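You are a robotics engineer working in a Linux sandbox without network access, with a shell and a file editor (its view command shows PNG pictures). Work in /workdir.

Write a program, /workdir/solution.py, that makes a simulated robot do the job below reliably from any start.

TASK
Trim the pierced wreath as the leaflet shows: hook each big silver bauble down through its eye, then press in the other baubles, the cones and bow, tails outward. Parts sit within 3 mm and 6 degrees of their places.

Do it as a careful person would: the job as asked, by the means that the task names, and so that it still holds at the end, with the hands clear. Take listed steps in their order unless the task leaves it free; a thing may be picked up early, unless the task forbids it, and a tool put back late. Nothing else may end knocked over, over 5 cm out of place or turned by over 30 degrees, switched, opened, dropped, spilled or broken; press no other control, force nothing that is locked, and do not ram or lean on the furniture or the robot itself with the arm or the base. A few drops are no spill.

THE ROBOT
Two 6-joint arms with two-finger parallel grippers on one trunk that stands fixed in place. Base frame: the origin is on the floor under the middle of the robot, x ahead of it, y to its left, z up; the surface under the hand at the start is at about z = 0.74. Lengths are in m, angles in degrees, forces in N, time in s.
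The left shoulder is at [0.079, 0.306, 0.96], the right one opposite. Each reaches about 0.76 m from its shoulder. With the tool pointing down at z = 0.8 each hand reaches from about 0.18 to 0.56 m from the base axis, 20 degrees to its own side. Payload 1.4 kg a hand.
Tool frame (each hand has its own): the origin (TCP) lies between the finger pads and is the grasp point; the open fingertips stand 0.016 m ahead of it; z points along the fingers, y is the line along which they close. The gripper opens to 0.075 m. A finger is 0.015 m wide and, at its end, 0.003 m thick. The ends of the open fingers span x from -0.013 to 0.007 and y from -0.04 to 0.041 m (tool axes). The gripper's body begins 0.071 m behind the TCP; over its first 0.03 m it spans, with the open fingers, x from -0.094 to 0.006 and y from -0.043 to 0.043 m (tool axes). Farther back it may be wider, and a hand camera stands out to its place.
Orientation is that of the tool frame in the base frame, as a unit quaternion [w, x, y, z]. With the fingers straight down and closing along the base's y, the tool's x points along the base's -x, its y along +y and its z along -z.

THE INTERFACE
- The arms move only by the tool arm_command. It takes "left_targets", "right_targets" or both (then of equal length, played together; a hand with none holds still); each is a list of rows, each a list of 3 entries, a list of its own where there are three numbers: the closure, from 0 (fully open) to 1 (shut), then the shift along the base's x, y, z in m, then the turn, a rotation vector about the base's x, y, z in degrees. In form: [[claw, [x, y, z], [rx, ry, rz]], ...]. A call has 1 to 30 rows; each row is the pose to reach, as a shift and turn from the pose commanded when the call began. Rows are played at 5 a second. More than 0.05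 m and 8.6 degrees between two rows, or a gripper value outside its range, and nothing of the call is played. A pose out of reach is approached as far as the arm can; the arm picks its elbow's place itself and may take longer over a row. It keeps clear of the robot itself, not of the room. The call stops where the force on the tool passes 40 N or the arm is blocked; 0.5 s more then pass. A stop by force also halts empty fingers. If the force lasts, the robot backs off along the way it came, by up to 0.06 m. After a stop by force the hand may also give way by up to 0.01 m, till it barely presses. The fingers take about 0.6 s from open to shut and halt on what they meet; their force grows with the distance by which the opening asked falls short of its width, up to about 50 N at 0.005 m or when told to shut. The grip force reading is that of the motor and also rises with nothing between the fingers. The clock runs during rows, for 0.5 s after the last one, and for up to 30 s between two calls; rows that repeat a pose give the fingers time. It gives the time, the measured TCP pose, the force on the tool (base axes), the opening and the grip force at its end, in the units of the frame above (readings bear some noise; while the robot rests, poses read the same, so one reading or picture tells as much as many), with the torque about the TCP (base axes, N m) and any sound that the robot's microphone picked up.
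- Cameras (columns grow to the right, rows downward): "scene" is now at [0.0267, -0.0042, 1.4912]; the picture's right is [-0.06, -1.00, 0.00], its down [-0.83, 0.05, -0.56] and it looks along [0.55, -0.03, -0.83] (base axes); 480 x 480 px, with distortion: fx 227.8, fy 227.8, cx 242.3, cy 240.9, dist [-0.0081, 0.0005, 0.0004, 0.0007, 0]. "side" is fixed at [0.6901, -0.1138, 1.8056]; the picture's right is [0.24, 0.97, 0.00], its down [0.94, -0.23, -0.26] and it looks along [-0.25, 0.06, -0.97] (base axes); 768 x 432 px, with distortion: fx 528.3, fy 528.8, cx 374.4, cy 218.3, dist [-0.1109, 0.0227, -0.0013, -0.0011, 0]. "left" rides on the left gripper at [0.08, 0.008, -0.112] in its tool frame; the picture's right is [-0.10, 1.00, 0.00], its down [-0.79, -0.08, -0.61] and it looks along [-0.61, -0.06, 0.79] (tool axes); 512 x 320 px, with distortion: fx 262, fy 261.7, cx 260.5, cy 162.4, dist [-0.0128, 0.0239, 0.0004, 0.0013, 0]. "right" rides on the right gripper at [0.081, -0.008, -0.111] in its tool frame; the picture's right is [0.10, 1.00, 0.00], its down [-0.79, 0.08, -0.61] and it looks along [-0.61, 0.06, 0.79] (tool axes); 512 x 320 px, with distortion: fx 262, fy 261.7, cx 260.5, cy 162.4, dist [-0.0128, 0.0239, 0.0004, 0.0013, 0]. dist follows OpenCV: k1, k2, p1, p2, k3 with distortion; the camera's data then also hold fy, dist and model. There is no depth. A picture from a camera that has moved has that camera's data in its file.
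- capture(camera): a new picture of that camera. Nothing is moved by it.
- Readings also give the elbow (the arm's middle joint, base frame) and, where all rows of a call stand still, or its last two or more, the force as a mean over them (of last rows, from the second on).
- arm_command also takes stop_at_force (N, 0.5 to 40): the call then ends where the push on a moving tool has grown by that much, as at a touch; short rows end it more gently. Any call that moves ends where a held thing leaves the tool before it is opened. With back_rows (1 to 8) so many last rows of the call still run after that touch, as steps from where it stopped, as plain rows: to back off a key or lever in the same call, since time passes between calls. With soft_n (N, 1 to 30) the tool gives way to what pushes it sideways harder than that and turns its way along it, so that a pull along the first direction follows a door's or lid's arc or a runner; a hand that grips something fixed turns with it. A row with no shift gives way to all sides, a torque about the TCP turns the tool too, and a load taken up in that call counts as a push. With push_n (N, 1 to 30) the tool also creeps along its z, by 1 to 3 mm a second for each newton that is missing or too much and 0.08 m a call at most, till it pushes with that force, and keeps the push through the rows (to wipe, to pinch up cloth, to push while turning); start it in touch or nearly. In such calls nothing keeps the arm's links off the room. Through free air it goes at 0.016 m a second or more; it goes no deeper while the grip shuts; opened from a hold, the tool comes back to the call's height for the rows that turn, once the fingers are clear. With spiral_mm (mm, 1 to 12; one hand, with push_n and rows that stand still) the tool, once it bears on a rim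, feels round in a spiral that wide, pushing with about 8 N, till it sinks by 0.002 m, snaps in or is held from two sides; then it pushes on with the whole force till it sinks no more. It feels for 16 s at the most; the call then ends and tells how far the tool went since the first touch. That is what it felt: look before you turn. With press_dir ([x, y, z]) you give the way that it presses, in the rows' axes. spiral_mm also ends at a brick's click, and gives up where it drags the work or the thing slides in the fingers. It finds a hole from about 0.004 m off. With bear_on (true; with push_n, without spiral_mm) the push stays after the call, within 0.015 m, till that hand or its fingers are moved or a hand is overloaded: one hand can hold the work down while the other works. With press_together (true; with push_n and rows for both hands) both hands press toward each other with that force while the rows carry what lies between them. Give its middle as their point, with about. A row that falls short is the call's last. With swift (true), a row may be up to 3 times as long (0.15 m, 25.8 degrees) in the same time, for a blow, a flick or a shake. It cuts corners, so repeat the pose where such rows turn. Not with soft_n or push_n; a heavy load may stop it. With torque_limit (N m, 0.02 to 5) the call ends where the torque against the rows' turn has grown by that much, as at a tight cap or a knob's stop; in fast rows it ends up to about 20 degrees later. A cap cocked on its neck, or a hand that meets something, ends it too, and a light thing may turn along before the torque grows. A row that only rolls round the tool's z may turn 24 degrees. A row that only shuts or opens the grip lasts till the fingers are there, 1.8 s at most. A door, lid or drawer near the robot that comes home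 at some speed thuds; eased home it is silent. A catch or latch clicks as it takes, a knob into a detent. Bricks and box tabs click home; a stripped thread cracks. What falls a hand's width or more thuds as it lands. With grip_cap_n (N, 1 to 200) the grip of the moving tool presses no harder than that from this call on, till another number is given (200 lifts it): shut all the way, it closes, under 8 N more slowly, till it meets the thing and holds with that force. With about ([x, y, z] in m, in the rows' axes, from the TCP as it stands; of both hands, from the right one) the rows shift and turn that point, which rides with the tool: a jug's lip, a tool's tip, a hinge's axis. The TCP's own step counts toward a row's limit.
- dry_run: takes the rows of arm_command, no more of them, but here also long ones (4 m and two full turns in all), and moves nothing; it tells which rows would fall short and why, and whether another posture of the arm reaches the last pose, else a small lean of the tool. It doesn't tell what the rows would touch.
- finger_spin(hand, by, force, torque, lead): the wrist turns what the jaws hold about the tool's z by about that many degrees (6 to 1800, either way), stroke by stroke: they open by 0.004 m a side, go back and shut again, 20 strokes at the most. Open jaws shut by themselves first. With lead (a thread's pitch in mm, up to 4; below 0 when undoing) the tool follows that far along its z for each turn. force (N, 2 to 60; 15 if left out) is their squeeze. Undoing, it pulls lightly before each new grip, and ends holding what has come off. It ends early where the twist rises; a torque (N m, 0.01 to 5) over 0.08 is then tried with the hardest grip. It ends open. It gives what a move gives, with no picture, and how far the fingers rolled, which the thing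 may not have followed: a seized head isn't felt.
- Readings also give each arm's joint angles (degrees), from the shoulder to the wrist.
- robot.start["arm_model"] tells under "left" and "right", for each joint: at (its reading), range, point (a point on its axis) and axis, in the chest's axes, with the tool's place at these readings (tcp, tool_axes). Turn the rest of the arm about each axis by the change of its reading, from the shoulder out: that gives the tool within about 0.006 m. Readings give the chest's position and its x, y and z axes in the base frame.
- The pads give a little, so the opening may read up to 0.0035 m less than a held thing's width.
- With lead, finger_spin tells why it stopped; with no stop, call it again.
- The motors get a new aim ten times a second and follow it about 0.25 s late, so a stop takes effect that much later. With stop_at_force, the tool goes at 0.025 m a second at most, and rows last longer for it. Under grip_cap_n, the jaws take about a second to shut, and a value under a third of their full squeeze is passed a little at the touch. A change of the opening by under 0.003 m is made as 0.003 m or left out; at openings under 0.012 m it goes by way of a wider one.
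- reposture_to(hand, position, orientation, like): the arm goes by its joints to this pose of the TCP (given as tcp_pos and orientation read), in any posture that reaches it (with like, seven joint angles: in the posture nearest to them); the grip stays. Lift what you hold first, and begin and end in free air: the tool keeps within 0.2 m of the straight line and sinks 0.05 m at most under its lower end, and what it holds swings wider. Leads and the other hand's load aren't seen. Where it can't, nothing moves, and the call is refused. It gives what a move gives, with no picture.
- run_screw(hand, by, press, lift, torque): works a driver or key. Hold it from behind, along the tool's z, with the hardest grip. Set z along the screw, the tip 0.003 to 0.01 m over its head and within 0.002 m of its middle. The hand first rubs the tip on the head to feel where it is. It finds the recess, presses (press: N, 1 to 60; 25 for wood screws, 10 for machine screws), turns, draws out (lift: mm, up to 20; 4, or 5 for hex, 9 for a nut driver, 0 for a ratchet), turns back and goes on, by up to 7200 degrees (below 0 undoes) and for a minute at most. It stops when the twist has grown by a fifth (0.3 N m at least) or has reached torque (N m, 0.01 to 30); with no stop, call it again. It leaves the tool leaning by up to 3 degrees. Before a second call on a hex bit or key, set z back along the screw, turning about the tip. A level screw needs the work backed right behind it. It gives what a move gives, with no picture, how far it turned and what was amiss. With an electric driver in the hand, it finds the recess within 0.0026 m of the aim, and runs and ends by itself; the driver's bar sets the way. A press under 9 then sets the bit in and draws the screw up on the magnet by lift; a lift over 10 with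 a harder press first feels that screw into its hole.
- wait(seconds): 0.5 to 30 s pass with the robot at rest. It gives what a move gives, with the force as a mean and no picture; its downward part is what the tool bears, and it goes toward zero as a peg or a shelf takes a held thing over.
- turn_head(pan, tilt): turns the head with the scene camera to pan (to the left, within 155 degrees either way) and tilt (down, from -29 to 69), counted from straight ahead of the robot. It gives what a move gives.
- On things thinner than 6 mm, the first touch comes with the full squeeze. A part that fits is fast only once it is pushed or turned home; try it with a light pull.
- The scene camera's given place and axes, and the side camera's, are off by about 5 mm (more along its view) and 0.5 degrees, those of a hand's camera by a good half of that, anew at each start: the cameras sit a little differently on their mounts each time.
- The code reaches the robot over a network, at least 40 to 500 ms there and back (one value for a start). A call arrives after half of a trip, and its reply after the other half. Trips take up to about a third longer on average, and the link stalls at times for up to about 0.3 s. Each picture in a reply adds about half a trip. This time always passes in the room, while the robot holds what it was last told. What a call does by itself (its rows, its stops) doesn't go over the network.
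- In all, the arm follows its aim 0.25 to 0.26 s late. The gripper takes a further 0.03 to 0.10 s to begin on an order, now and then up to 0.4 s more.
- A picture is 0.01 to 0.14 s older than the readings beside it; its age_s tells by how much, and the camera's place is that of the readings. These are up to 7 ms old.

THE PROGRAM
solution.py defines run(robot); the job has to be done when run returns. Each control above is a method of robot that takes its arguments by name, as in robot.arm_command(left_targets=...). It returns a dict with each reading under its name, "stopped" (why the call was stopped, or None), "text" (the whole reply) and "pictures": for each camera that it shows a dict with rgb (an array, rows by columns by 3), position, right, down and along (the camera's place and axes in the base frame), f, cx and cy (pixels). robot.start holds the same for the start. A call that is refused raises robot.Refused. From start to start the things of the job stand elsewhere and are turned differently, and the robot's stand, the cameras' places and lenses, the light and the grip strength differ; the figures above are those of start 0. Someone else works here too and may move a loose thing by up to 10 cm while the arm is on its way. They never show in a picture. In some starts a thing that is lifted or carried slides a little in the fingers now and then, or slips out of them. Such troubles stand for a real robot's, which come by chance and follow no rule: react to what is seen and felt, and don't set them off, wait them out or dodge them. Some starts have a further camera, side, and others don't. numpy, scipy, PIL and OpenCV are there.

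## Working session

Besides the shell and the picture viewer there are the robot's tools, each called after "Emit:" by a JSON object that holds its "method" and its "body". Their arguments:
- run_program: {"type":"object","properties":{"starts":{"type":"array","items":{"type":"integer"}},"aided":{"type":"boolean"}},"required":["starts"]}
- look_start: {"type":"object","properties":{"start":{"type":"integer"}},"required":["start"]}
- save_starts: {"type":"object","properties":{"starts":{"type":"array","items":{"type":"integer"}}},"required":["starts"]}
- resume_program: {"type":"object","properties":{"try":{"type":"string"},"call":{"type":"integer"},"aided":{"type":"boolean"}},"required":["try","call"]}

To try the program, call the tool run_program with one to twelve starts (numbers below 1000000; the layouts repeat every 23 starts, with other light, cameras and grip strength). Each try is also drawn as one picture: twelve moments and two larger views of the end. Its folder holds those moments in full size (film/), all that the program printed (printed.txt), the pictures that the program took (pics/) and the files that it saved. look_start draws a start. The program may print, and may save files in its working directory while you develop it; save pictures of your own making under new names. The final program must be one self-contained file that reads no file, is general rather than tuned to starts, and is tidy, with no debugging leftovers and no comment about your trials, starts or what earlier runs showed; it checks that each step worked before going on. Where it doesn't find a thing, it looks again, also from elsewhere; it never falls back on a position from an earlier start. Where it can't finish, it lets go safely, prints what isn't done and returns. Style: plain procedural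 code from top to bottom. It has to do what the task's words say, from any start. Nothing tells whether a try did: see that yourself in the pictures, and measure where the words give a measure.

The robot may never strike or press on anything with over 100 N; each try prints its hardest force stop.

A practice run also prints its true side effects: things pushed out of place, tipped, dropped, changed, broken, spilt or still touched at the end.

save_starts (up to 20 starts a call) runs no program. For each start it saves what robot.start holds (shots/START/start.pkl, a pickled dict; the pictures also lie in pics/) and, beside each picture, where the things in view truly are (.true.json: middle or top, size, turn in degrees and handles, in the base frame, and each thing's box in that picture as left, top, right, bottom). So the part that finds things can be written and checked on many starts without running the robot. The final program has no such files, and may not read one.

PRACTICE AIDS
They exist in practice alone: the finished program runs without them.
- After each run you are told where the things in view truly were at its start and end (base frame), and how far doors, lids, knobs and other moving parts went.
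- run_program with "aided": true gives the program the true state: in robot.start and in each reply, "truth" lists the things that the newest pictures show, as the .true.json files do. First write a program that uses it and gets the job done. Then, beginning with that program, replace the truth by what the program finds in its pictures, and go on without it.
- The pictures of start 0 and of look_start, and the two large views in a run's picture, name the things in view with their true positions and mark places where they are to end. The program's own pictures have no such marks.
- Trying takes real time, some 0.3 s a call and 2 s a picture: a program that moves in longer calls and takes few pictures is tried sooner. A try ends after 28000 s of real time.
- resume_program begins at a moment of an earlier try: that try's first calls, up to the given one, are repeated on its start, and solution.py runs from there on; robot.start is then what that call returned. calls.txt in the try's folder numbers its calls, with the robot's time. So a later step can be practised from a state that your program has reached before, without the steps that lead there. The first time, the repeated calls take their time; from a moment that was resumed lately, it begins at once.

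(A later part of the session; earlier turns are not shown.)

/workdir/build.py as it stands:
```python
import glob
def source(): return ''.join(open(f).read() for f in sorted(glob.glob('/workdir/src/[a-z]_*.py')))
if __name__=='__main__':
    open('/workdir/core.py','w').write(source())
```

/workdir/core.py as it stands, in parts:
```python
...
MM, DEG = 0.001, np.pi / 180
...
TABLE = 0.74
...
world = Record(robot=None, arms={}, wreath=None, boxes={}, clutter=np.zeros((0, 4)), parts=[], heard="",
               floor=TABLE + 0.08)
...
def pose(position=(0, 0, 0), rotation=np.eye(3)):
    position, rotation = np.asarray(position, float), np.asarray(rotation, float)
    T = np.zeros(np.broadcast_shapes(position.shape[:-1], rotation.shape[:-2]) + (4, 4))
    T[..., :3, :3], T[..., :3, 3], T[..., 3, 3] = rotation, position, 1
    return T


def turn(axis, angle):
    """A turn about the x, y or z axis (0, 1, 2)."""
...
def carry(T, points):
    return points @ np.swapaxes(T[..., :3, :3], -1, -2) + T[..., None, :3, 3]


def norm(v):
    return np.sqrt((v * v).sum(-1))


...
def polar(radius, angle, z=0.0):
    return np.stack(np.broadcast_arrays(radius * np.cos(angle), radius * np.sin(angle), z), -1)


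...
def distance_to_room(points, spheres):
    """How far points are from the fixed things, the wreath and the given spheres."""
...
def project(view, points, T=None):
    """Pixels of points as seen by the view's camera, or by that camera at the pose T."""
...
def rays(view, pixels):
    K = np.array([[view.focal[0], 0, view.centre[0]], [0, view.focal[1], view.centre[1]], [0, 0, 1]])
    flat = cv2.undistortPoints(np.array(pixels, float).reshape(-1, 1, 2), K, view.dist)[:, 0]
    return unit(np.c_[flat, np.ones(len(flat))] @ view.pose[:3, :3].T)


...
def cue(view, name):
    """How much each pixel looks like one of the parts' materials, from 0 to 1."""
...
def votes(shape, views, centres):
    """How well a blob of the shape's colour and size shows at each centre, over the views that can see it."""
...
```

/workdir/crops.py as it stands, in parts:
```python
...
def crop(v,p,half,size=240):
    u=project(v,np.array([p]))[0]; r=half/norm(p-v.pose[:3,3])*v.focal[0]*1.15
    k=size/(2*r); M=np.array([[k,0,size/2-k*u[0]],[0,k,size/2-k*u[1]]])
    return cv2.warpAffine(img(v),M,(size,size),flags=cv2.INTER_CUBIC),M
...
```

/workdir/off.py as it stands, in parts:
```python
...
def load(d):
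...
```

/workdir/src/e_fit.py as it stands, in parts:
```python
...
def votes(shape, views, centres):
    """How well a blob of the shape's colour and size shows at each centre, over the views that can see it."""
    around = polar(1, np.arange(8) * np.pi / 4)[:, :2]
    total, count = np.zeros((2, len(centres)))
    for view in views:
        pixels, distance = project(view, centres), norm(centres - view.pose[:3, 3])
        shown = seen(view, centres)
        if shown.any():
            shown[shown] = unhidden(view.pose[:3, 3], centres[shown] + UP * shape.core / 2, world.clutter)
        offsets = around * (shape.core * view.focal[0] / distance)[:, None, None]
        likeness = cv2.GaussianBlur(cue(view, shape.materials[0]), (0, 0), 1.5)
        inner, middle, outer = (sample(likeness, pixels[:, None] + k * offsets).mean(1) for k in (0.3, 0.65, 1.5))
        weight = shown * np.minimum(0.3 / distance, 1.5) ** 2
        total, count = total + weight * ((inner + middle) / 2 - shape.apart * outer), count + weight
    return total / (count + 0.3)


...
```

View /workdir/start0/pics/000_side.png

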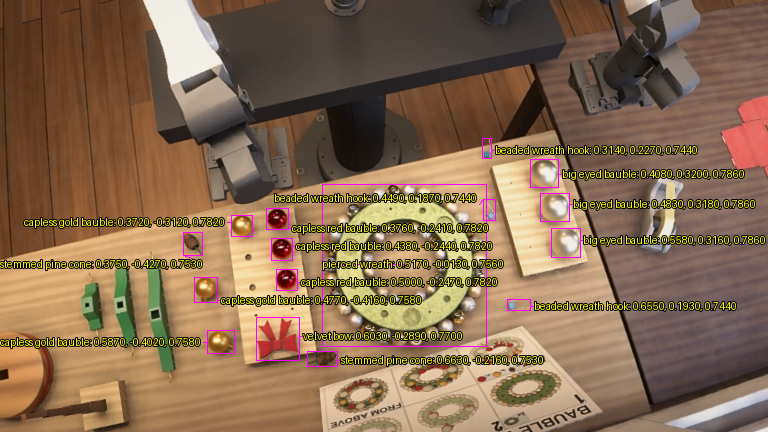

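```bash
cd /workdir && cat d2.py | head -150; cat lib.py crops.py; ls shots | head -50; ls runs | tail -30
```

```text
from kin import *
from dev import LIM,CAM,ok
import pickle
np.set_printoptions(precision=2,suppress=True,linewidth=200)
def frames(h,q):
    A=[];O=[];C=[]
    R=rz(q[0]); p=np.array([.06,.3*SIDE[h],.96]); A.append(R[:,2]);O.append(p); p=p+R@[.02,0,0]
    A.append(R[:,1]);O.append(p); R=R@ry(q[1]); C.append(p+R@[0,0,.13]); p=p+R@[0,0,.264]
    A.append(R[:,1]);O.append(p); R=R@ry(q[2]-np.pi/2); C.append(p+R@[.125,0,.05]); p=p+R@[.245,0,.06]
    A.append(R[:,1]);O.append(p); R=R@ry(q[3]-np.pi/2); C.append(p+R@[.0,0,-.055]); p=p+R@[0,0,-.074]
    A.append(R[:,0]);O.append(p); R=R@rx(q[4]); C.append(p); A.append(R[:,2]);O.append(p); R=R@rz(q[5])@DOWN; C.append(p+R@[.02,0,.07])
    return np.array(A),np.array(O),np.array(C)
M=np.array([1.47,.98,.47,.4,.75])
def grav(h,q):
    A,O,C=frames(h,q)
    return np.array([0]+[sum(M[k]*np.cross(C[k]-O[j],[0,0,-9.81])@A[j] for k in range(j-1,5)) for j in range(1,6)])
def jac(h,q):
    A,O,C=frames(h,q); p,R=fk(h,q); return np.vstack([np.cross(A,p-O).T,A.T])
def readq(r,h):
    q=joints(r,h); p,R=pose(r,h); p0,R0=fk(h,q); w=np.r_[[1/1e-4]*3,[1/(.05*D)]*3]
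    A=np.vstack([jac(h,q)*w[:,None],np.eye(6)/(.04*D)])
    return q+np.linalg.lstsq(A,np.r_[np.r_[p-p0,rv(R@R0.T)]*w,np.zeros(6)],rcond=None)[0]
DB=np.array([.3,1.2,.85,.8,.7,.75])*D
class Bot:
    def __init__(s,robot,cal=None,qc=None):
        s.r=robot; s.last=robot.start; s.log=[]
        s.qc={h:readq(robot.start,h) for h in SIDE} if qc is None else qc
        s.claw={h:0 for h in SIDE}; s.dir={h:np.zeros(6) for h in SIDE}
        s.X=pickle.load(open(f'/workdir/cal{cal}.pkl','rb')) if cal is not None else np.zeros(63)
    def q(s,h): return readq(s.last,h)
    def model(s,h,q,lag):
        o=s.X[5:].reshape(2,-1)[0 if h=='left' else 1]
        dq=o[:6]*D+o[12:18]*D*grav(h,q)/[1,6,5,1,.5,.15]+o[18:24]*D*np.clip(lag/(D*np.array([.4,1.3,.9,.9,.7,.85])),-1,1)
        p,R=fk(h,q+dq); b=np.array([.06,.3*SIDE[h],.92]); Rb=vr(np.r_[o[27:29],0]*D); p=b+Rb@(p-b)+o[24:27]*1e-3; R=Rb@R
        return p,R,p+R@(CAM[h][0]+o[6:9]*1e-3),R@vr(o[9:12]*D)@CAM[h][1]
    def true(s,h): q=s.q(h); return s.model(h,q,s.qc[h]-q)[:2]
    def solve(s,h,p,R,lag=np.zeros(6)):
        q0=ik(h,np.array(p,float),R)
        if q0 is None: return None
        q=q0.copy()
        for i in range(3):
            q1=ik(h,*s.model(h,q,lag)[:2])
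            if q1 is None: return None
            q=q+q0-q1
        return q
    def play(s,h,Q,claw=None,**kw):
        p0,R0=fk(h,s.qc[h]); rows=[]
        if claw is not None: s.claw[h]=claw
        for q in Q:
            p,R=fk(h,q); rows.append([s.claw[h],list(p-p0),list(rv(R@R0.T)/D)])
        r=s.r.arm_command(**{h+'_targets':rows},**kw); r.pop('pictures',None); s.last=r; s.qc[h]=Q[-1].copy()
        s.log.append(('move',{h:s.qc[h].copy() for h in SIDE},r,h,np.array(Q)))
        if r['stopped']: print('STOP',r['stopped'])
        for k in r:
            if 'out of reach' in k or 'sound' in k: print(k,r[k])
        return r
    def db(s,h,q):
        g=np.abs(grav(h,q)); return np.array([.3,.55+.1*g[1],.85,.65+.2*g[3],.7,.75])*D
    def goq(s,h,q,hold=2,step=1.,**kw):
        q0=s.q(h); d=np.where(np.abs(q-q0)>.02*D,np.sign(q-q0),s.dir[h]); s.dir[h]=d
        qc=q+d*s.db(h,q)+np.array([0,0,-.2,0,0,0])*D; c=s.qc[h]
        p,R=fk(h,qc); p0,R0=fk(h,c)
        n=int(max(np.linalg.norm(p-p0)/0.03,np.abs(qc-c).sum()/D/12,np.linalg.norm(rv(R@R0.T))/D/6)/step)+1
        Q=[c+(qc-c)*k/n for k in list(range(1,n+1))+[n]*hold]
        for i in range(0,len(Q),30): r=s.play(h,Q[i:i+30],**kw)
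        return r
    def go(s,h,p,R,**kw):
        q=s.solve(h,p,R)
        if not ok(q): raise Exception(f'unreachable {h} {p} {q if q is None else q/D}')
        return s.goq(h,q,**kw)
    def err(s,h,p,R):
        p1,R1=s.true(h); return np.r_[(p1-p)*1e3,rv(R1@R.T)/D]
    def fine(s,h,p,R,n=5,tol=.4,show=False):
        for it in range(n+1):
            q0=s.q(h); q=s.solve(h,p,R,s.qc[h]-q0); e=q-q0; E=s.err(h,p,R)
            if show: print(it,'mm',E[:3],'dq',e/D,'lag',(s.qc[h]-q0)/D)
            if it==n or (np.linalg.norm(E[:3])<tol and np.abs(E[3:]).max()<.6): return E
            qc=s.qc[h].copy(); db=s.db(h,q)
            for j in range(6):
                if abs(e[j])<[.02,.02,.03,.04,.05,.15][j]*D: continue
                if np.sign(e[j])==s.dir[h][j]: qc[j]+=e[j]
                else: s.dir[h][j]=np.sign(e[j]); qc[j]=q[j]+.85*db[j]*s.dir[h][j]+(-.2*D if j==2 else 0)
            s.play(h,[qc]*3)
    def cap(s,h,tag=''):
        r=s.r.capture(camera=h); c=r['pictures'][h]
        s.log.append(('pic',h,tag,c,s.last,r.get('truth'),{h:s.qc[h].copy() for h in SIDE}))
        s.truth=r.get('truth')
        return c
    def dump(s): pickle.dump(s.log,open('log.pkl','wb'))
import itertools, vis0
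def fine2(b,h,p,R,n=6,tol=.6):
    for it in range(n+1):
        q0=b.q(h); E=b.err(h,p,R)
        if it==n or np.linalg.norm(E[:3]*[1,1,.5])<tol: return E
        J=jac(h,q0); w=np.r_[[1/.3]*3,[1/.5]*3]; A=J*np.r_[[1e3*D]*3,[1]*3][:,None]*w[:,None]
        best=None
        for S in itertools.product((0,1),repeat=6):
            S=np.array(S,bool)
            if not S.any(): continue
            e=np.zeros(6); e[S]=np.linalg.solve(A[:,S].T@A[:,S]+np.eye(S.sum())*2,-A[:,S].T@(E*w))
            rev=S&(np.sign(e)!=b.dir[h])
            c=np.sum((A@e+E*w)**2)+2*e@e+np.sum((A**2).sum(0)*(S*.06**2+rev*.12**2))
            if best is None or c<best[0]: best=(c,e*D,S,rev)
        _,e,S,rev=best
        qc=b.qc[h].copy(); db=b.db(h,q0); c0=qc.copy()
        for j in range(6):
            if rev[j]: b.dir[h][j]=np.sign(e[j]); qc[j]=q0[j]+e[j]+.8*db[j]*b.dir[h][j]+(-.2*D if j==2 else 0)
            elif S[j]: qc[j]+=e[j]
        b.play(h,[c0+(qc-c0)*k for k in(.5,.8,1,1)])
def camera(b,h,tag=''):
    c=b.cap(h,tag); q=b.q(h); _,_,pc,Rc=b.model(h,q,b.qc[h]-q); return vis0.Cam(c,Rc,pc)
def findwreath(b,h,Rw,pw):
    cam=camera(b,h,'wreath'); R,p,H,m=vis0.locate(cam,Rw,pw)
    Rn=cam.R@R.T; pn=cam.p-Rn@p
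    print('wreath',pn*1e3,rv(Rn)/D,len(m[0]),np.median(np.abs(m[5])))
    return Rn,pn
def line(b,h,p,R,n,hold=1,**kw):
    q0=b.q(h); p0,R0=b.true(h); Q=[]; prev=q0
    for k in range(1,n+1):
        q=b.solve(h,p0+(p-p0)*k/n,vr(rv(R@R0.T)*k/n)@R0)
        d=np.where(np.abs(q-prev)>.02*D,np.sign(q-prev),b.dir[h]); b.dir[h]=d; prev=q
        Q.append(q+d*b.db(h,q)*.85+np.array([0,0,-.2,0,0,0])*D)
    return b.play(h,Q+[Q[-1]]*hold,**kw)
def grip(b,h,c,**kw):
    r=b.play(h,[b.qc[h]]*3,claw=c,**kw); print('gap',r[h+'_finger_gap'],'F',r[h+'_grasp_force']); return r
def tr(b,name,P):
    T=[t for t in b.truth if name in t['name']]
    if not T: return None
    t=min(T,key=lambda t:np.linalg.norm(np.array(t['centre'])-P)); return {k:t[k] for k in('centre','yaw','tilt')}
def show(b,h,t=''):
    r=b.last; print(t,'p',b.true(h)[0]*1e3,'F',r[h+'_wrist_force'],'lag',(b.qc[h]-b.q(h))/D,'gap',r[h+'_finger_gap'])
import json,glob,pickle,numpy as np,cv2
def load_start(s): return pickle.load(open(f'/workdir/shots/{s}/start.pkl','rb'))
def truth(s):
    th={}
    for f in glob.glob(f'/workdir/shots/{s}/pics/*.true.json'):
        for t in json.load(open(f))['things']:
            th[(t['name'],tuple(t['centre']))]=t
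    return [th[k] for k in sorted(th)]
def load_pic(png):
    c=json.load(open(png[:-4]+'.json'))
    c={k:(np.array(v) if isinstance(v,list) else v) for k,v in c.items()}
    c['rgb']=cv2.imread(png)[:,:,::-1].copy()
    return c
def project(c,P):
    P=np.asarray(P,float); d=P-c['position']
    z=d@c['along']; x=d@c['right']/z; y=d@c['down']/z
    k1,k2,p1,p2,k3=c.get('dist',np.zeros(5)); r2=x*x+y*y
    g=1+k1*r2+k2*r2*r2+k3*r2**3
    xd=x*g+2*p1*x*y+p2*(r2+2*x*x); yd=y*g+p1*(r2+2*y*y)+2*p2*x*y
    return np.stack([c['f']*xd+c['cx'],c.get('fy',c['f'])*yd+c['cy']],-1)
def ray(c,uv):
    uv=np.asarray(uv,float)
    K=np.array([[c['f'],0,c['cx']],[0,c.get('fy',c['f']),c['cy']],[0,0,1]])
    n=cv2.undistortPoints(uv.reshape(-1,1,2),K,np.array(c['dist'],float)).reshape(uv.shape)
    d=n[...,:1]*c['right']+n[...,1:]*c['down']+c['along']
    return d/np.linalg.norm(d,axis=-1,keepdims=True)
def hit(c,uv,z):
    d=ray(c,uv); return c['position']+d*((z-c['position'][2])/d[...,2:])
def ortho(c,x0,x1,y0,y1,z,res):
    xs=np.arange(x1,x0,-res); ys=np.arange(y1,y0,-res)
    X,Y=np.meshgrid(xs,ys,indexing='ij')
    uv=project(c,np.stack([X,Y,np.full_like(X,z)],-1)).astype(np.float32)
    return cv2.remap(c['rgb'],uv[...,0],uv[...,1],cv2.INTER_CUBIC)
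def save(n,rgb): cv2.imwrite(n,np.ascontiguousarray(rgb[:,:,::-1]))
def sheet(ims,cols):
    h=max(i.shape[0] for i in ims); w=max(i.shape[1] for i in ims)
    rows=(len(ims)+cols-1)//cols
    S=np.zeros((rows*h,cols*w,3),np.uint8)
    for k,i in enumerate(ims): S[k//cols*h:k//cols*h+i.shape[0],k%cols*w:k%cols*w+i.shape[1]]=i
    return S
from off import *
def crop(v,p,half,size=240):
    u=project(v,np.array([p]))[0]; r=half/norm(p-v.pose[:3,3])*v.focal[0]*1.15
    k=size/(2*r); M=np.array([[k,0,size/2-k*u[0]],[0,k,size/2-k*u[1]]])
    return cv2.warpAffine(img(v),M,(size,size),flags=cv2.INTER_CUBIC),M
if __name__=='__main__':
    name=sys.argv[1]; half=float(sys.argv[2]); ims=[]
    for s in sys.argv[3:]:
        D=load(f'runs/015_start{s}')
        for v,i in zip(D['close'],D['idx']):
            t=D['truth'][i]
            if name in t['name']:
                c=crop(v,np.array(t['centre']),half)[0]; cv2.putText(c,f"{s} {t['yaw']:.0f} {t['tilt']} d{norm(v.pose[:3,3]-t['centre']):.2f}",(2,12),0,.4,(255,255,0)); ims.append(c)
    save('v/a.png',sheet(ims[:30],6))
0
1
10
11
12
13
14
15
16
17
18
19
2
20
21
22
3
4
5
6
7
8
9
002_start1
004_start0
005_start0
005_start5
006_start22
007_start17
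007_start4
007_start8
008_start17
009_start17
010_start17
011_start17
012_start17
013_start3
014_start11
014_start13
014_start14
014_start20
014_start3
014_start6
015_start1
015_start10
015_start12
015_start2
015_start20
015_start5
015_start7
015_start9
```

```bash
cd /workdir && cat > src/d_shapes.py <<'EOF'


# ---------------------------------------------------------------- the parts' shapes, in mm and upright as they end

def globe(count):
    k = np.arange(count) + 0.5
    z = 1 - 2 * k / count
    return polar(np.sqrt(1 - z * z), k * np.pi * (3 - np.sqrt(5)), z)


def lathe(profile, count=24):
    return np.vstack([polar(radius, np.arange(count) * 2 * np.pi / count, z) for radius, z in profile])


def rounded_box(half, radius):
    return np.sign(globe(150)) * (np.array(half) - radius) + globe(150) * radius


def beads(start, end, count, radius):
    return np.c_[np.linspace(start, end, count), np.full(count, radius)]


def in_metres(kind, materials, importance, probes, solids, wires=(), **lengths):
    """A shape: convex solids and thin wires with their materials, probes of its colours and spheres that fill it."""
    return Record(kind=kind, materials=materials, importance=np.array(importance),
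                  probes=[(name, np.array(points) * MM, weight) for name, points, weight in probes],
                  solids=[solid * MM for solid in solids], wires=[wire * MM for wire in wires],
                  **{name: np.array(length) * MM for name, length in lengths.items()})


def small_bauble(kind, radius):
    return in_metres(kind, [kind] * 2, [0.2, 1], [(kind, np.linspace([0, 0, -25], [0, 0, -31], 4), 1)],
                     [globe(800) * radius, lathe([(5.1, -19), (5.1, -30.8)])], radius=radius, core=23.5,
                     marks=[[0, 0, -31]], spheres=[[0, 0, 0, 21], [0, 0, -22, 5], [0, 0, -26.5, 5.4]])


def big_bauble():
    eye, arc = turn(1, 114 * DEG), np.linspace(0.5, 2 * np.pi - 0.5, 24)
    ring = carry(eye, np.c_[0 * arc, 5.44 * np.sin(arc), 40.8 - 5.44 * np.cos(arc)])
    cap = carry(eye, np.linspace([0, 0, 32], [0, 0, 36], 3))
    return in_metres("silver", ["silver", "silver", "wire"], [0.1, 0.5, 1], [("wire", np.vstack([ring[::2], cap]), 1)],
                     [globe(800) * 28.45, carry(eye, lathe([(4.7, 28), (4.7, 34.9)]))], [ring], radius=28.45, core=31,
                     marks=ring[[12]], spheres=np.vstack([[0, 0, 0, 28.5], [28, 0, -12.5, 5],
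                                                          np.c_[ring[::3], np.full(8, 0.8)]]))


def hook():
    legs = [np.linspace([-9, 0, -3], [-9, 0, -37], 18), np.linspace([9, 0, -3], [9, 0, -15.5], 9)]
    corners = np.array([[x, 0, z] for x in (-1, 1) for z in (-1, 1)])
    return in_metres("hook", ["bead", "wire", "wire"], [0.5, 1, 1],
                     [("bead", corners * 4.7, 0.7), ("wire", legs[0][3::2], 1), ("wire", legs[1][3::2], 0.4)],
                     [rounded_box([6.15, 3.95, 6.15], 1.7)], legs, radius=0, core=8, marks=[legs[0][-1], legs[1][-1]],
                     spheres=np.vstack([np.c_[corners * 2.4, np.full(4, 4)], beads(*legs[0][[0, -1]], 10, 0.7),
                                        beads(*legs[1][[0, -1]], 4, 0.7)]))


def stem(top, end):
    return lathe([(2.1, top), (2.1, end + 1.3), (1.1, end)], 12)


def cone():
    body = lathe([(8.9, -15), (12.3, -10), (13.5, -4), (13.3, 3), (11.6, 10), (8.3, 17), (5, 22), (1.5, 25)])
    return in_metres("cone", ["cone", "stem"], [0.3, 1],
                     [("cone", lathe([(7, -12), (10, 0), (7, 12), (1, 21)], 5), 1),
                      ("stem", np.linspace([0, 0, -18], [0, 0, -34], 6), 1)],
                     [body, stem(-15, -34.8)], radius=0, core=13, marks=[[0, 0, -35]],
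                     spheres=np.vstack([[[0, 0, -3, 13], [0, 0, 4, 12.5], [0, 0, 13, 9.5], [0, 0, 20, 5]],
                                        beads([0, 0, -18], [0, 0, -32.7], 5, 2.1)]))


def bow():
    """The tails point along x; the knot with its stem lies 8 mm behind the middle."""
    def mirrored(points):
        return np.vstack([points, np.array(points) * [1, -1, 1, 1][:len(points[0])]])

    loop = np.array([[-7, 8.6, 6.6], [-19.2, 14.4, 6.6], [4.7, 25.7, 11.1], [-24.3, 25.9, 11.1], [6.5, 35.1, 9.1],
                     [-28.9, 35.3, 9.1], [7, 36.2, 0.2], [-29.3, 37.6, 0.2], [5.2, 31.8, -6.8], [-26.3, 31.7, -6.8],
                     [0.6, 5.5, -2.3], [-16.2, 5.8, -2.3]])
    inner = np.array([[-3.9, 0.2, -5], [44, 14, -5.8], [32.8, 22, -5.8], [-1.2, 7.5, -5]])
    outer = np.array([[1.6, 14.8, -5], [36, 34.2, -5.8], [32.8, 22, -5.8], [-1.2, 7.5, -5]])
    ribbon = mirrored([[-8, 0, 0], [-11, 20, 4], [-2, 33, 5], [-21, 30, 5], [10, 8, -5], [24, 14, -5], [40, 15, -5],
                       [35, 27, -5]])
    spheres = mirrored([[-11, 0, 0, 7], [-5, 0, 0, 7], [-9, 13, 2, 7], [-4, 27, 2, 9], [-18, 27, 2, 9], [8, 11, -4, 3],
                        [16, 17, -4, 3], [24, 11, -4, 3], [26, 23, -4, 3], [40, 15, -4, 3], [35, 30, -4, 3]])
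    return in_metres("bow", ["bow", "stem"] + ["bow"] * 6, [1] * 8,
                     [("bow", ribbon, 2), ("stem", np.linspace([-8, 0, -13], [-8, 0, -27], 4), 0.3)],
                     [rounded_box([9.9, 7, 7], 3) - [8, 0, 0], stem(-6, -31.7) - [8, 0, 0]]
                     + [piece * [1, side, 1] for side in (1, -1) for piece in (loop, inner, outer)], radius=0, core=32,
                     marks=[[-8, 0, -31], [44, 0, 0]],
                     spheres=np.vstack([spheres, beads([-8, 0, -12], [-8, 0, -29.6], 5, 2.1)]))


SHAPES = {shape.kind: shape for shape in (big_bauble(), hook(), small_bauble("red", 20.3), small_bauble("gold", 20.9),
                                          cone(), bow())}
EOF
sed -i 's/- shape.apart \* outer/- 0.7 * outer/' src/e_fit.py
python3 build.py
cat > shp.py <<'EOF'
from off import *
from crops import crop
KIND={'big eyed bauble':'silver','beaded wreath hook':'hook','capless red bauble':'red','capless gold bauble':'gold','stemmed pine cone':'cone','velvet bow':'bow'}
def draw(v,shape,T,half=.045,size=240):
    c,M=crop(v,T[:3,3],half,size)
    f=lambda P:np.round((project(v,carry(T,P))@M[:,:2].T+M[:,2])*16).astype(np.int32)
    for s in shape.solids: cv2.polylines(c,[cv2.convexHull(f(s))],True,(0,255,0),1,cv2.LINE_AA,4)
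    for w in shape.wires:
        for u in f(w): cv2.circle(c,tuple(u),12,(255,0,0),-1,cv2.LINE_AA,4)
    return c
def full(kind): return SHAPES[kind]
EOF
python3 t1.py bow
```

```text
1 14 bow tilt 0/0.3 [ 7.44 -2.16 10.36] [ 47   0 163 152 139 161 153 125] [ 50   0 209 163 155 239 162 136] 0.5s
2 14 bow tilt 26/25.3 [-2.04 -1.55 11.73] [ 43  50 169  72  64 130  43  29] [ 75  67 237  76  72 242  48  34] 0.5s
5 14 bow tilt 0/163.4 [ 6.85 -2.83  5.62] [11  0 53 57 38 70 46 19] [ 50  33 184 158 142 179 140  96] 0.5s
7 14 bow tilt 0/0.5 [ 5.87 -0.71  9.35] [ 50   0 115 146 140 151 142 156] [ 59   0 189 158 166 229 165 166] 0.5s
9 14 bow tilt 0/0.3 [5.39 0.61 9.74] [ 50   0 134 135 106 178 152 131] [ 58   0 203 148 110 237 169 151] 0.5s
10 14 bow tilt 0/53.5 [21.67  6.96  0.72] [ 8  0  1  0  0 22  0 15] [ 28   1  31   0   0 223  67  67] 0.4s
12 14 bow tilt 0/48.4 [14.32 25.33  3.25] [5 0 0 0 0 9 1 4] [ 23   1   5   3   0 211 129  89] 0.4s
20 18 bow tilt 26/27.3 [ 2.46  4.04 11.14] [ 21  46 170  59  44  98  49  54] [ 60  90 248  87  60 204  64  89] 0.5s
```

```bash
cd /workdir && python3 - <<'EOF'
import re
s=open('src/d_shapes.py').read()
s=s.replace('''                     [("bow", ribbon, 2), ("stem", np.linspace([-8, 0, -13], [-8, 0, -27], 4), 0.3)],''','''                     [("bow", ribbon, 2), ("bow", gaps, -1), ("stem", np.linspace([-8, 0, -13], [-8, 0, -27], 4), 0.3)],''')
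s=s.replace('''    spheres = mirrored([[-11''','''    gaps = mirrored([[38, 0, -5], [54, 18, -5], [28, 42, -5], [-10, 48, 0], [-40, 28, 0], [-32, 0, 0]])
    spheres = mirrored([[-11''')
open('src/d_shapes.py','w').write(s)
EOF
python3 build.py; python3 t1.py bow
```

```text
1 14 bow tilt 0/0.3 [ 7.41 -2.18 10.46] [ 44   0 164 151 138 165 153 126] [ 48   0 209 162 155 238 162 136] 0.6s
2 14 bow tilt 26/23.8 [-2.12 -0.91 10.97] [36 48 76 71 64 87 47 28] [ 69  66 234  82  73 240  51  35] 0.5s
5 14 bow tilt 0/0.1 [ 3.2  -2.9   9.24] [ 52   0 170 123  85 140 135 146] [ 55   0 218 141 107 237 149 160] 0.6s
7 14 bow tilt 0/0.4 [ 5.81 -0.54  9.63] [ 50   0 117 151 141 163 156 153] [ 58   0 189 159 166 231 166 165] 0.5s
9 14 bow tilt 0/0.3 [5.41 0.58 9.81] [ 49   0 136 137 102 179 153 136] [ 58   0 203 148 110 236 169 150] 0.5s
10 14 bow tilt 0/0.1 [ 6.26 -4.38  9.74] [ 50   0 184 140 112 181 144 147] [ 52   0 226 147 117 240 163 158] 0.6s
12 14 bow tilt 0/0.5 [6.99 2.69 9.42] [ 48   0 166 147 129 177 123 101] [ 52   0 207 162 145 227 133 107] 0.5s
20 18 bow tilt 26/24.7 [ 2.27  4.3  10.56] [ 28  52 104  80  56  83  64  65] [ 59  78 244  95  65 196  77  89] 0.5s
```

View /workdir/v/a.png

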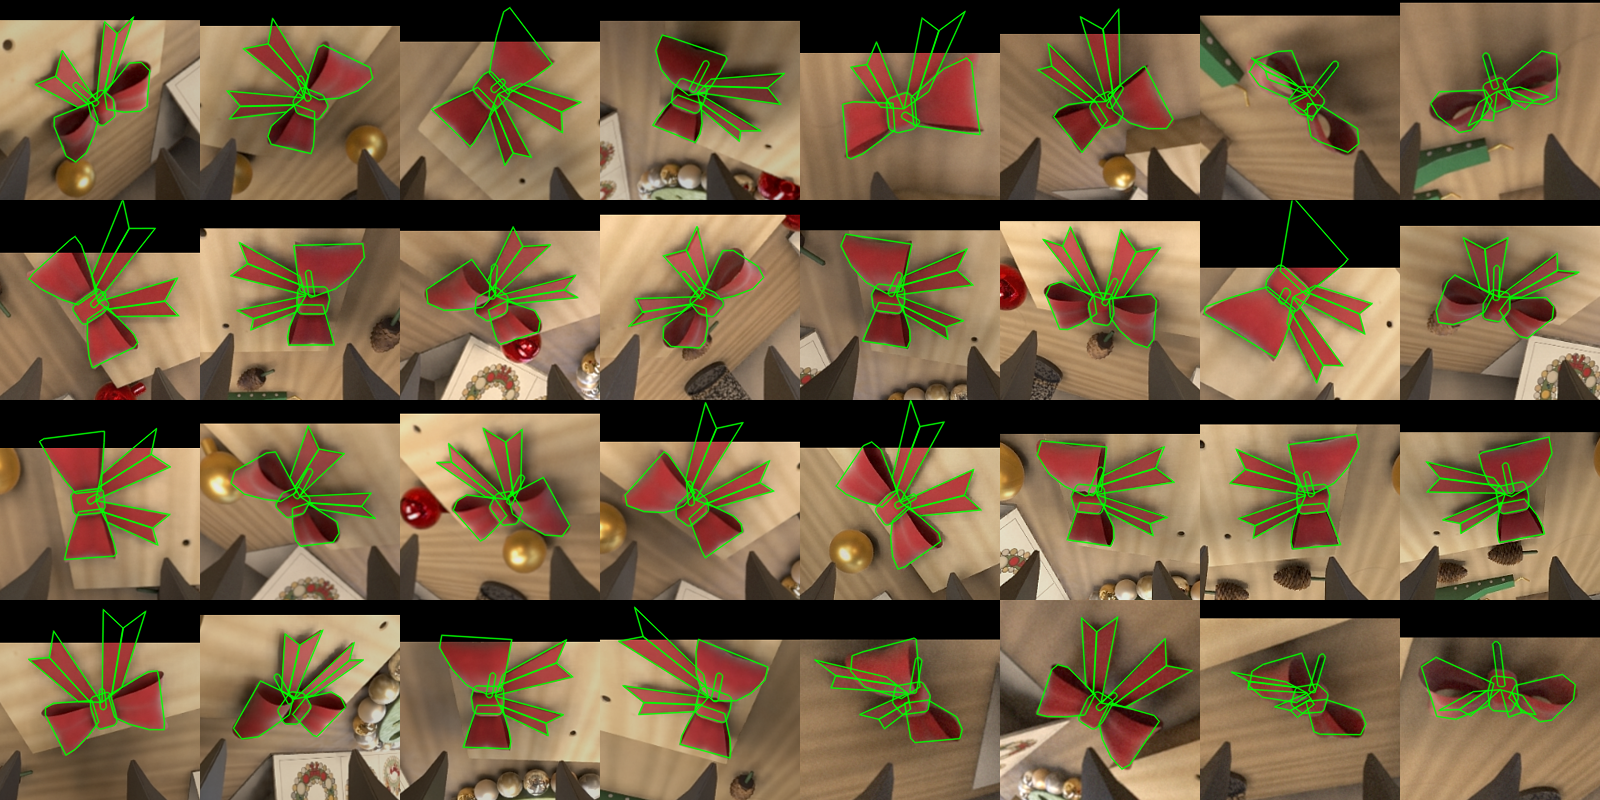

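```bash
cd /workdir && cat > src/f_find.py <<'EOF'


# ---------------------------------------------------------------- finding the parts

def blob_rays(shape, view):
    """Rays through the spots in a picture that look most like the shape."""
    likeness = cue(view, shape.materials[0])
    size = shape.core * view.focal[0] / (view.pose[2, 3] - TABLE) * 0.45
    blobs = cv2.GaussianBlur(likeness, (0, 0), size) - 0.8 * cv2.GaussianBlur(likeness, (0, 0), 2 * size)
    peaks = np.argwhere((blobs == cv2.dilate(blobs, np.ones((9, 9)))) & (blobs > 0.06))
    peaks = peaks[np.argsort(-blobs[tuple(peaks.T)])[:8]]
    return rays(view, peaks[:, ::-1]) if len(peaks) else np.zeros((0, 3))


def likely_centres(shape, views):
    """Distinct points over the table at which the views agree on a blob like the shape, and their votes."""
    heights, centres = TABLE + shape.core / 2 + np.arange(0, 0.045, 0.004), []
    for view in views:
        sight = blob_rays(shape, view)
        sight = sight[sight[:, 2] < -0.3]
        centres += list((view.pose[:3, 3] + sight * (heights[:, None, None] - view.pose[2, 3]) / sight[:, 2:]).reshape(-1, 3))
    centres = np.array(centres).reshape(-1, 3)
    centres = centres[(np.abs(centres - world.wreath[:3, 3]) < [0.36, 0.58, 1]).all(1)]
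    centres = centres[distance_to_room(centres, np.zeros((0, 4))) > shape.core / 3 - 0.004]
    merit, chosen = votes(shape, views, centres), []
    for i in np.argsort(-merit):
        if merit[i] > 0.08 and (norm(centres[chosen, :2] - centres[i, :2]) > shape.core + 0.012).all():
            chosen.append(i)
    return centres[chosen], merit[chosen]
EOF
python3 build.py; cat > t5.py <<'EOF'
from shp import *
import time
for s in (1,2,5,7,9,10,12,20):
    D=load(f'runs/015_start{s}'); world.floor=TABLE; V=[v for v in D['survey'] if v.arm]
    print('start',s,len(V))
    for k in sys.argv[1].split(','):
        t0=time.time(); c,m=likely_centres(SHAPES[k],V)
        out=[]
        for p,x in list(zip(c,m))[:6]:
            d=[(norm(np.array(t['centre'])-p),KIND.get(t['name'],t['name'])) for t in D['truth']]; d=min(d)
            out.append('%.2f:%s'%(x,'%.0f'%(d[0]*1e3) if d[1]==k and d[0]<.025 else 'X'+(d[1] if d[0]<.04 else str((p-world.wreath[:3,3]).round(2)))))
        print('  ',k,' '.join(out),'%.1fs'%(time.time()-t0))
EOF
python3 t5.py silver,hook,red,gold,cone,bow
```

```text
start 1 19
   silver 0.75:16 0.70:13 0.67:15 0.62:X[0.2  0.22 0.  ] 0.60:X[0.2  0.09 0.01] 0.57:X[-0.06  0.23  0.01] 0.3s
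   hook 0.71:16 0.67:17 0.38:Xhook 0.23:X[0.14 0.29 0.02] 0.21:X[0.14 0.27 0.02] 0.11:X[-0.2   0.05  0.02] 0.1s
   red 0.80:9 0.79:9 0.78:7 0.62:Xbow 0.62:Xbow 0.28:X[0.21 0.04 0.03] 0.2s
   gold 0.72:7 0.65:12 0.63:17 0.37:X[ 0.11 -0.11  0.01] 0.36:X[ 0.17 -0.33  0.02] 0.30:X[-0.06 -0.15 -0.  ] 0.3s
   cone 0.80:4 0.57:11 0.55:X[-0.21  0.38  0.01] 0.52:X[-0.32  0.3  -0.02] 0.51:X[-0.21  0.29  0.  ] 0.51:X[-0.29  0.13  0.01] 0.2s
   bow 0.77:Xred 0.70:Xred 0.68:Xbow 0.65:Xred 0.35:X[0.21 0.04 0.03] 0.32:X[0.21 0.17 0.02] 0.3s
start 2 19
   silver 0.74:11 0.70:14 0.70:13 0.61:X[-0.    0.55  0.03] 0.61:X[0.22 0.24 0.03] 0.48:X[0.19 0.09 0.  ] 0.3s
   hook 0.74:17 0.51:21 0.35:X[-0.17  0.31  0.  ] 0.32:X[-0.18  0.21  0.02] 0.25:X[-0.16  0.18  0.01] 0.24:15 0.1s
   red 0.87:4 0.76:10 0.73:8 0.55:Xbow 0.37:Xbow 0.26:X[0.21 0.   0.03] 0.2s
   gold 0.69:8 0.69:12 0.65:10 0.34:Xgold 0.21:X[-0.17 -0.24  0.03] 0.21:X[-0.06 -0.15  0.  ] 0.2s
   cone 0.61:11 0.61:9 0.52:X[-0.25  0.34  0.02] 0.47:X[-0.25  0.11  0.02] 0.46:X[-0.27  0.32 -0.01] 0.45:X[-0.27 -0.38 -0.02] 0.2s
   bow 0.78:Xred 0.78:Xred 0.63:Xred 0.63:22 0.41:Xbow 0.27:X[0.2  0.04 0.03] 0.3s
start 5 20
   silver 0.78:15 0.74:15 0.62:16 0.50:X[-0.1  -0.51 -0.01] 0.48:X[-0.05 -0.51 -0.01] 0.48:X[-0.08  0.45 -0.  ] 0.3s
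   hook 0.70:19 0.51:17 0.50:14 0.28:X[0.09 0.56 0.01] 0.19:X[-0.15  0.28  0.02] 0.17:X[0.07 0.57 0.01] 0.2s
   red 0.82:7 0.79:7 0.66:11 0.65:Xbow 0.65:Xbow 0.46:X[-0.08 -0.2   0.03] 0.2s
   gold 0.78:6 0.69:14 0.69:6 0.41:X[ 0.11 -0.12  0.01] 0.35:X[-0.05 -0.16 -0.  ] 0.24:X[-0.03  0.15  0.01] 0.2s
   cone 0.59:Xcone 0.59:Xcone 0.41:X[ 0.16 -0.38  0.02] 0.38:X[ 0.3  -0.34 -0.02] 0.37:X[-0.26  0.39  0.  ] 0.36:X[ 0.05  0.04 -0.  ] 0.2s
   bow 0.84:Xred 0.71:Xred 0.67:Xbow 0.64:Xred 0.43:X[0.22 0.13 0.01] 0.34:X[ 0.22 -0.    0.02] 0.3s
start 7 19
   silver 0.75:15 0.69:X[0.01 0.55 0.01] 0.64:15 0.61:X[-0.1  -0.51 -0.01] 0.56:X[-0.04 -0.51  0.  ] 0.54:X[0.22 0.2  0.01] 0.3s
   hook 0.74:17 0.62:15 0.47:19 0.33:X[-0.18  0.26  0.01] 0.30:Xhook 0.25:X[0.1  0.21 0.02] 0.1s
   red 0.83:Xred 0.82:4 0.75:9 0.58:Xbow 0.58:Xbow 0.45:X[-0.12 -0.19  0.03] 0.2s
   gold 0.80:10 0.72:11 0.65:3 0.34:X[ 0.1  -0.11  0.01] 0.29:X[-0.02 -0.41  0.03] 0.25:X[-0.05 -0.15  0.01] 0.2s
   cone 0.64:15 0.61:13 0.60:X[-0.23 -0.03  0.02] 0.49:X[-0.28  0.36 -0.02] 0.48:X[-0.27  0.39  0.01] 0.48:X[-0.25 -0.01 -0.01] 0.2s
   bow 0.80:Xred 0.73:Xred 0.69:Xred 0.64:20 0.43:X[ 0.1  -0.32  0.03] 0.37:X[0.22 0.01 0.02] 0.3s
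start 9 19
   silver 0.75:11 0.72:19 0.61:X[0.01 0.56 0.01] 0.56:10 0.46:X[-0.04 -0.51  0.  ] 0.45:X[0.09 0.5  0.01] 0.3s
   hook 0.71:18 0.62:17 0.33:18 0.31:X[-0.01  0.21  0.  ] 0.31:X[0.2  0.38 0.02] 0.22:X[0.19 0.4  0.01] 0.1s
   red 0.80:9 0.79:14 0.74:3 0.56:Xbow 0.49:Xbow 0.20:X[0.21 0.13 0.02] 0.2s
   gold 0.76:6 0.75:10 0.67:9 0.30:X[-0.06 -0.15  0.01] 0.25:Xgold 0.19:X[-0.14 -0.39  0.02] 0.2s
   cone 0.69:16 0.68:7 0.49:X[-0.28 -0.49 -0.01] 0.47:X[-0.25 -0.44  0.  ] 0.47:X[-0.29 -0.52  0.02] 0.45:X[-0.31 -0.51 -0.01] 0.2s
   bow 0.83:Xred 0.69:Xred 0.67:20 0.66:Xred 0.27:X[0.2  0.14 0.01] 0.24:X[ 0.21 -0.13  0.  ] 0.3s
start 10 17
   silver 0.72:20 0.69:12 0.60:12 0.59:X[0.01 0.56 0.01] 0.55:X[ 0.2   0.17 -0.  ] 0.51:X[ 0.18 -0.1   0.03] 0.2s
   hook 0.73:12 0.66:17 0.61:15 0.26:X[0.12 0.25 0.01] 0.21:X[0.09 0.23 0.02] 0.11:X[-0.13  0.22  0.01] 0.1s
   red 0.89:3 0.82:7 0.75:6 0.65:Xbow 0.28:X[ 0.22 -0.04  0.02] 0.27:Xbow 0.2s
   gold 0.76:8 0.69:8 0.65:13 0.37:X[-0.06 -0.15  0.  ] 0.28:X[ 0.12 -0.12  0.  ] 0.23:X[ 0.15 -0.27  0.03] 0.2s
   cone 0.67:7 0.67:5 0.52:X[-0.26  0.42  0.01] 0.49:X[-0.25 -0.36  0.  ] 0.47:X[-0.25 -0.31  0.02] 0.46:X[-0.27  0.02 -0.02] 0.2s
   bow 0.81:Xred 0.72:Xred 0.69:21 0.66:Xred 0.36:X[ 0.22 -0.02  0.02] 0.36:X[0.21 0.12 0.01] 0.2s
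start 12 18
   silver 0.80:3 0.73:15 0.72:8 0.59:X[0.24 0.24 0.03] 0.57:X[-0.05 -0.51 -0.01] 0.55:X[-0.    0.56  0.01] 0.3s
   hook 0.74:13 0.64:11 0.46:Xhook 0.38:15 0.29:Xhook 0.28:X[0.15 0.28 0.01] 0.1s
   red 0.86:3 0.83:3 0.77:5 0.65:Xbow 0.60:Xbow 0.28:Xbow 0.2s
   gold 0.69:11 0.66:8 0.65:X[ 0.25 -0.35  0.03] 0.64:13 0.36:X[0.13 0.06 0.01] 0.30:X[ 0.11 -0.12  0.01] 0.2s
   cone 0.71:10 0.53:X[-0.29  0.41 -0.02] 0.47:X[-0.24  0.41 -0.02] 0.47:X[-0.28  0.22 -0.01] 0.45:X[-0.21 -0.51  0.02] 0.45:X[-0.2   0.39  0.02] 0.2s
   bow 0.80:Xred 0.79:Xred 0.78:Xred 0.65:16 0.23:X[0.2  0.17 0.03] 0.20:X[ 0.2  -0.12  0.01] 0.3s
start 20 16
   silver 0.66:15 0.61:24 0.61:21 0.53:Xtape dispenser 0.48:X[0.09 0.55 0.02] 0.47:Xlong fir bough 0.2s
   hook 0.65:13 0.60:18 0.54:14 0.39:Xhook 0.39:X[-0.13  0.22 -0.  ] 0.23:Xhook 0.1s
   red 0.83:7 0.79:6 0.70:17 0.62:Xbow 0.62:Xbow 0.30:X[0.2  0.16 0.02] 0.2s
   gold 0.79:8 0.71:9 0.66:9 0.33:X[ 0.1  -0.11  0.01] 0.32:X[-0.06 -0.15  0.02] 0.24:X[0.13 0.1  0.  ] 0.2s
   cone 0.70:15 0.66:6 0.50:X[-0.25 -0.34  0.02] 0.46:X[-0.25 -0.08  0.02] 0.46:X[-0.2  -0.27  0.  ] 0.45:X[-0.23  0.1  -0.  ] 0.2s
   bow 0.86:Xred 0.77:Xred 0.71:16 0.68:Xred 0.38:X[ 0.22 -0.26 -0.01] 0.30:X[ 0.19 -0.13  0.01] 0.2s
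```

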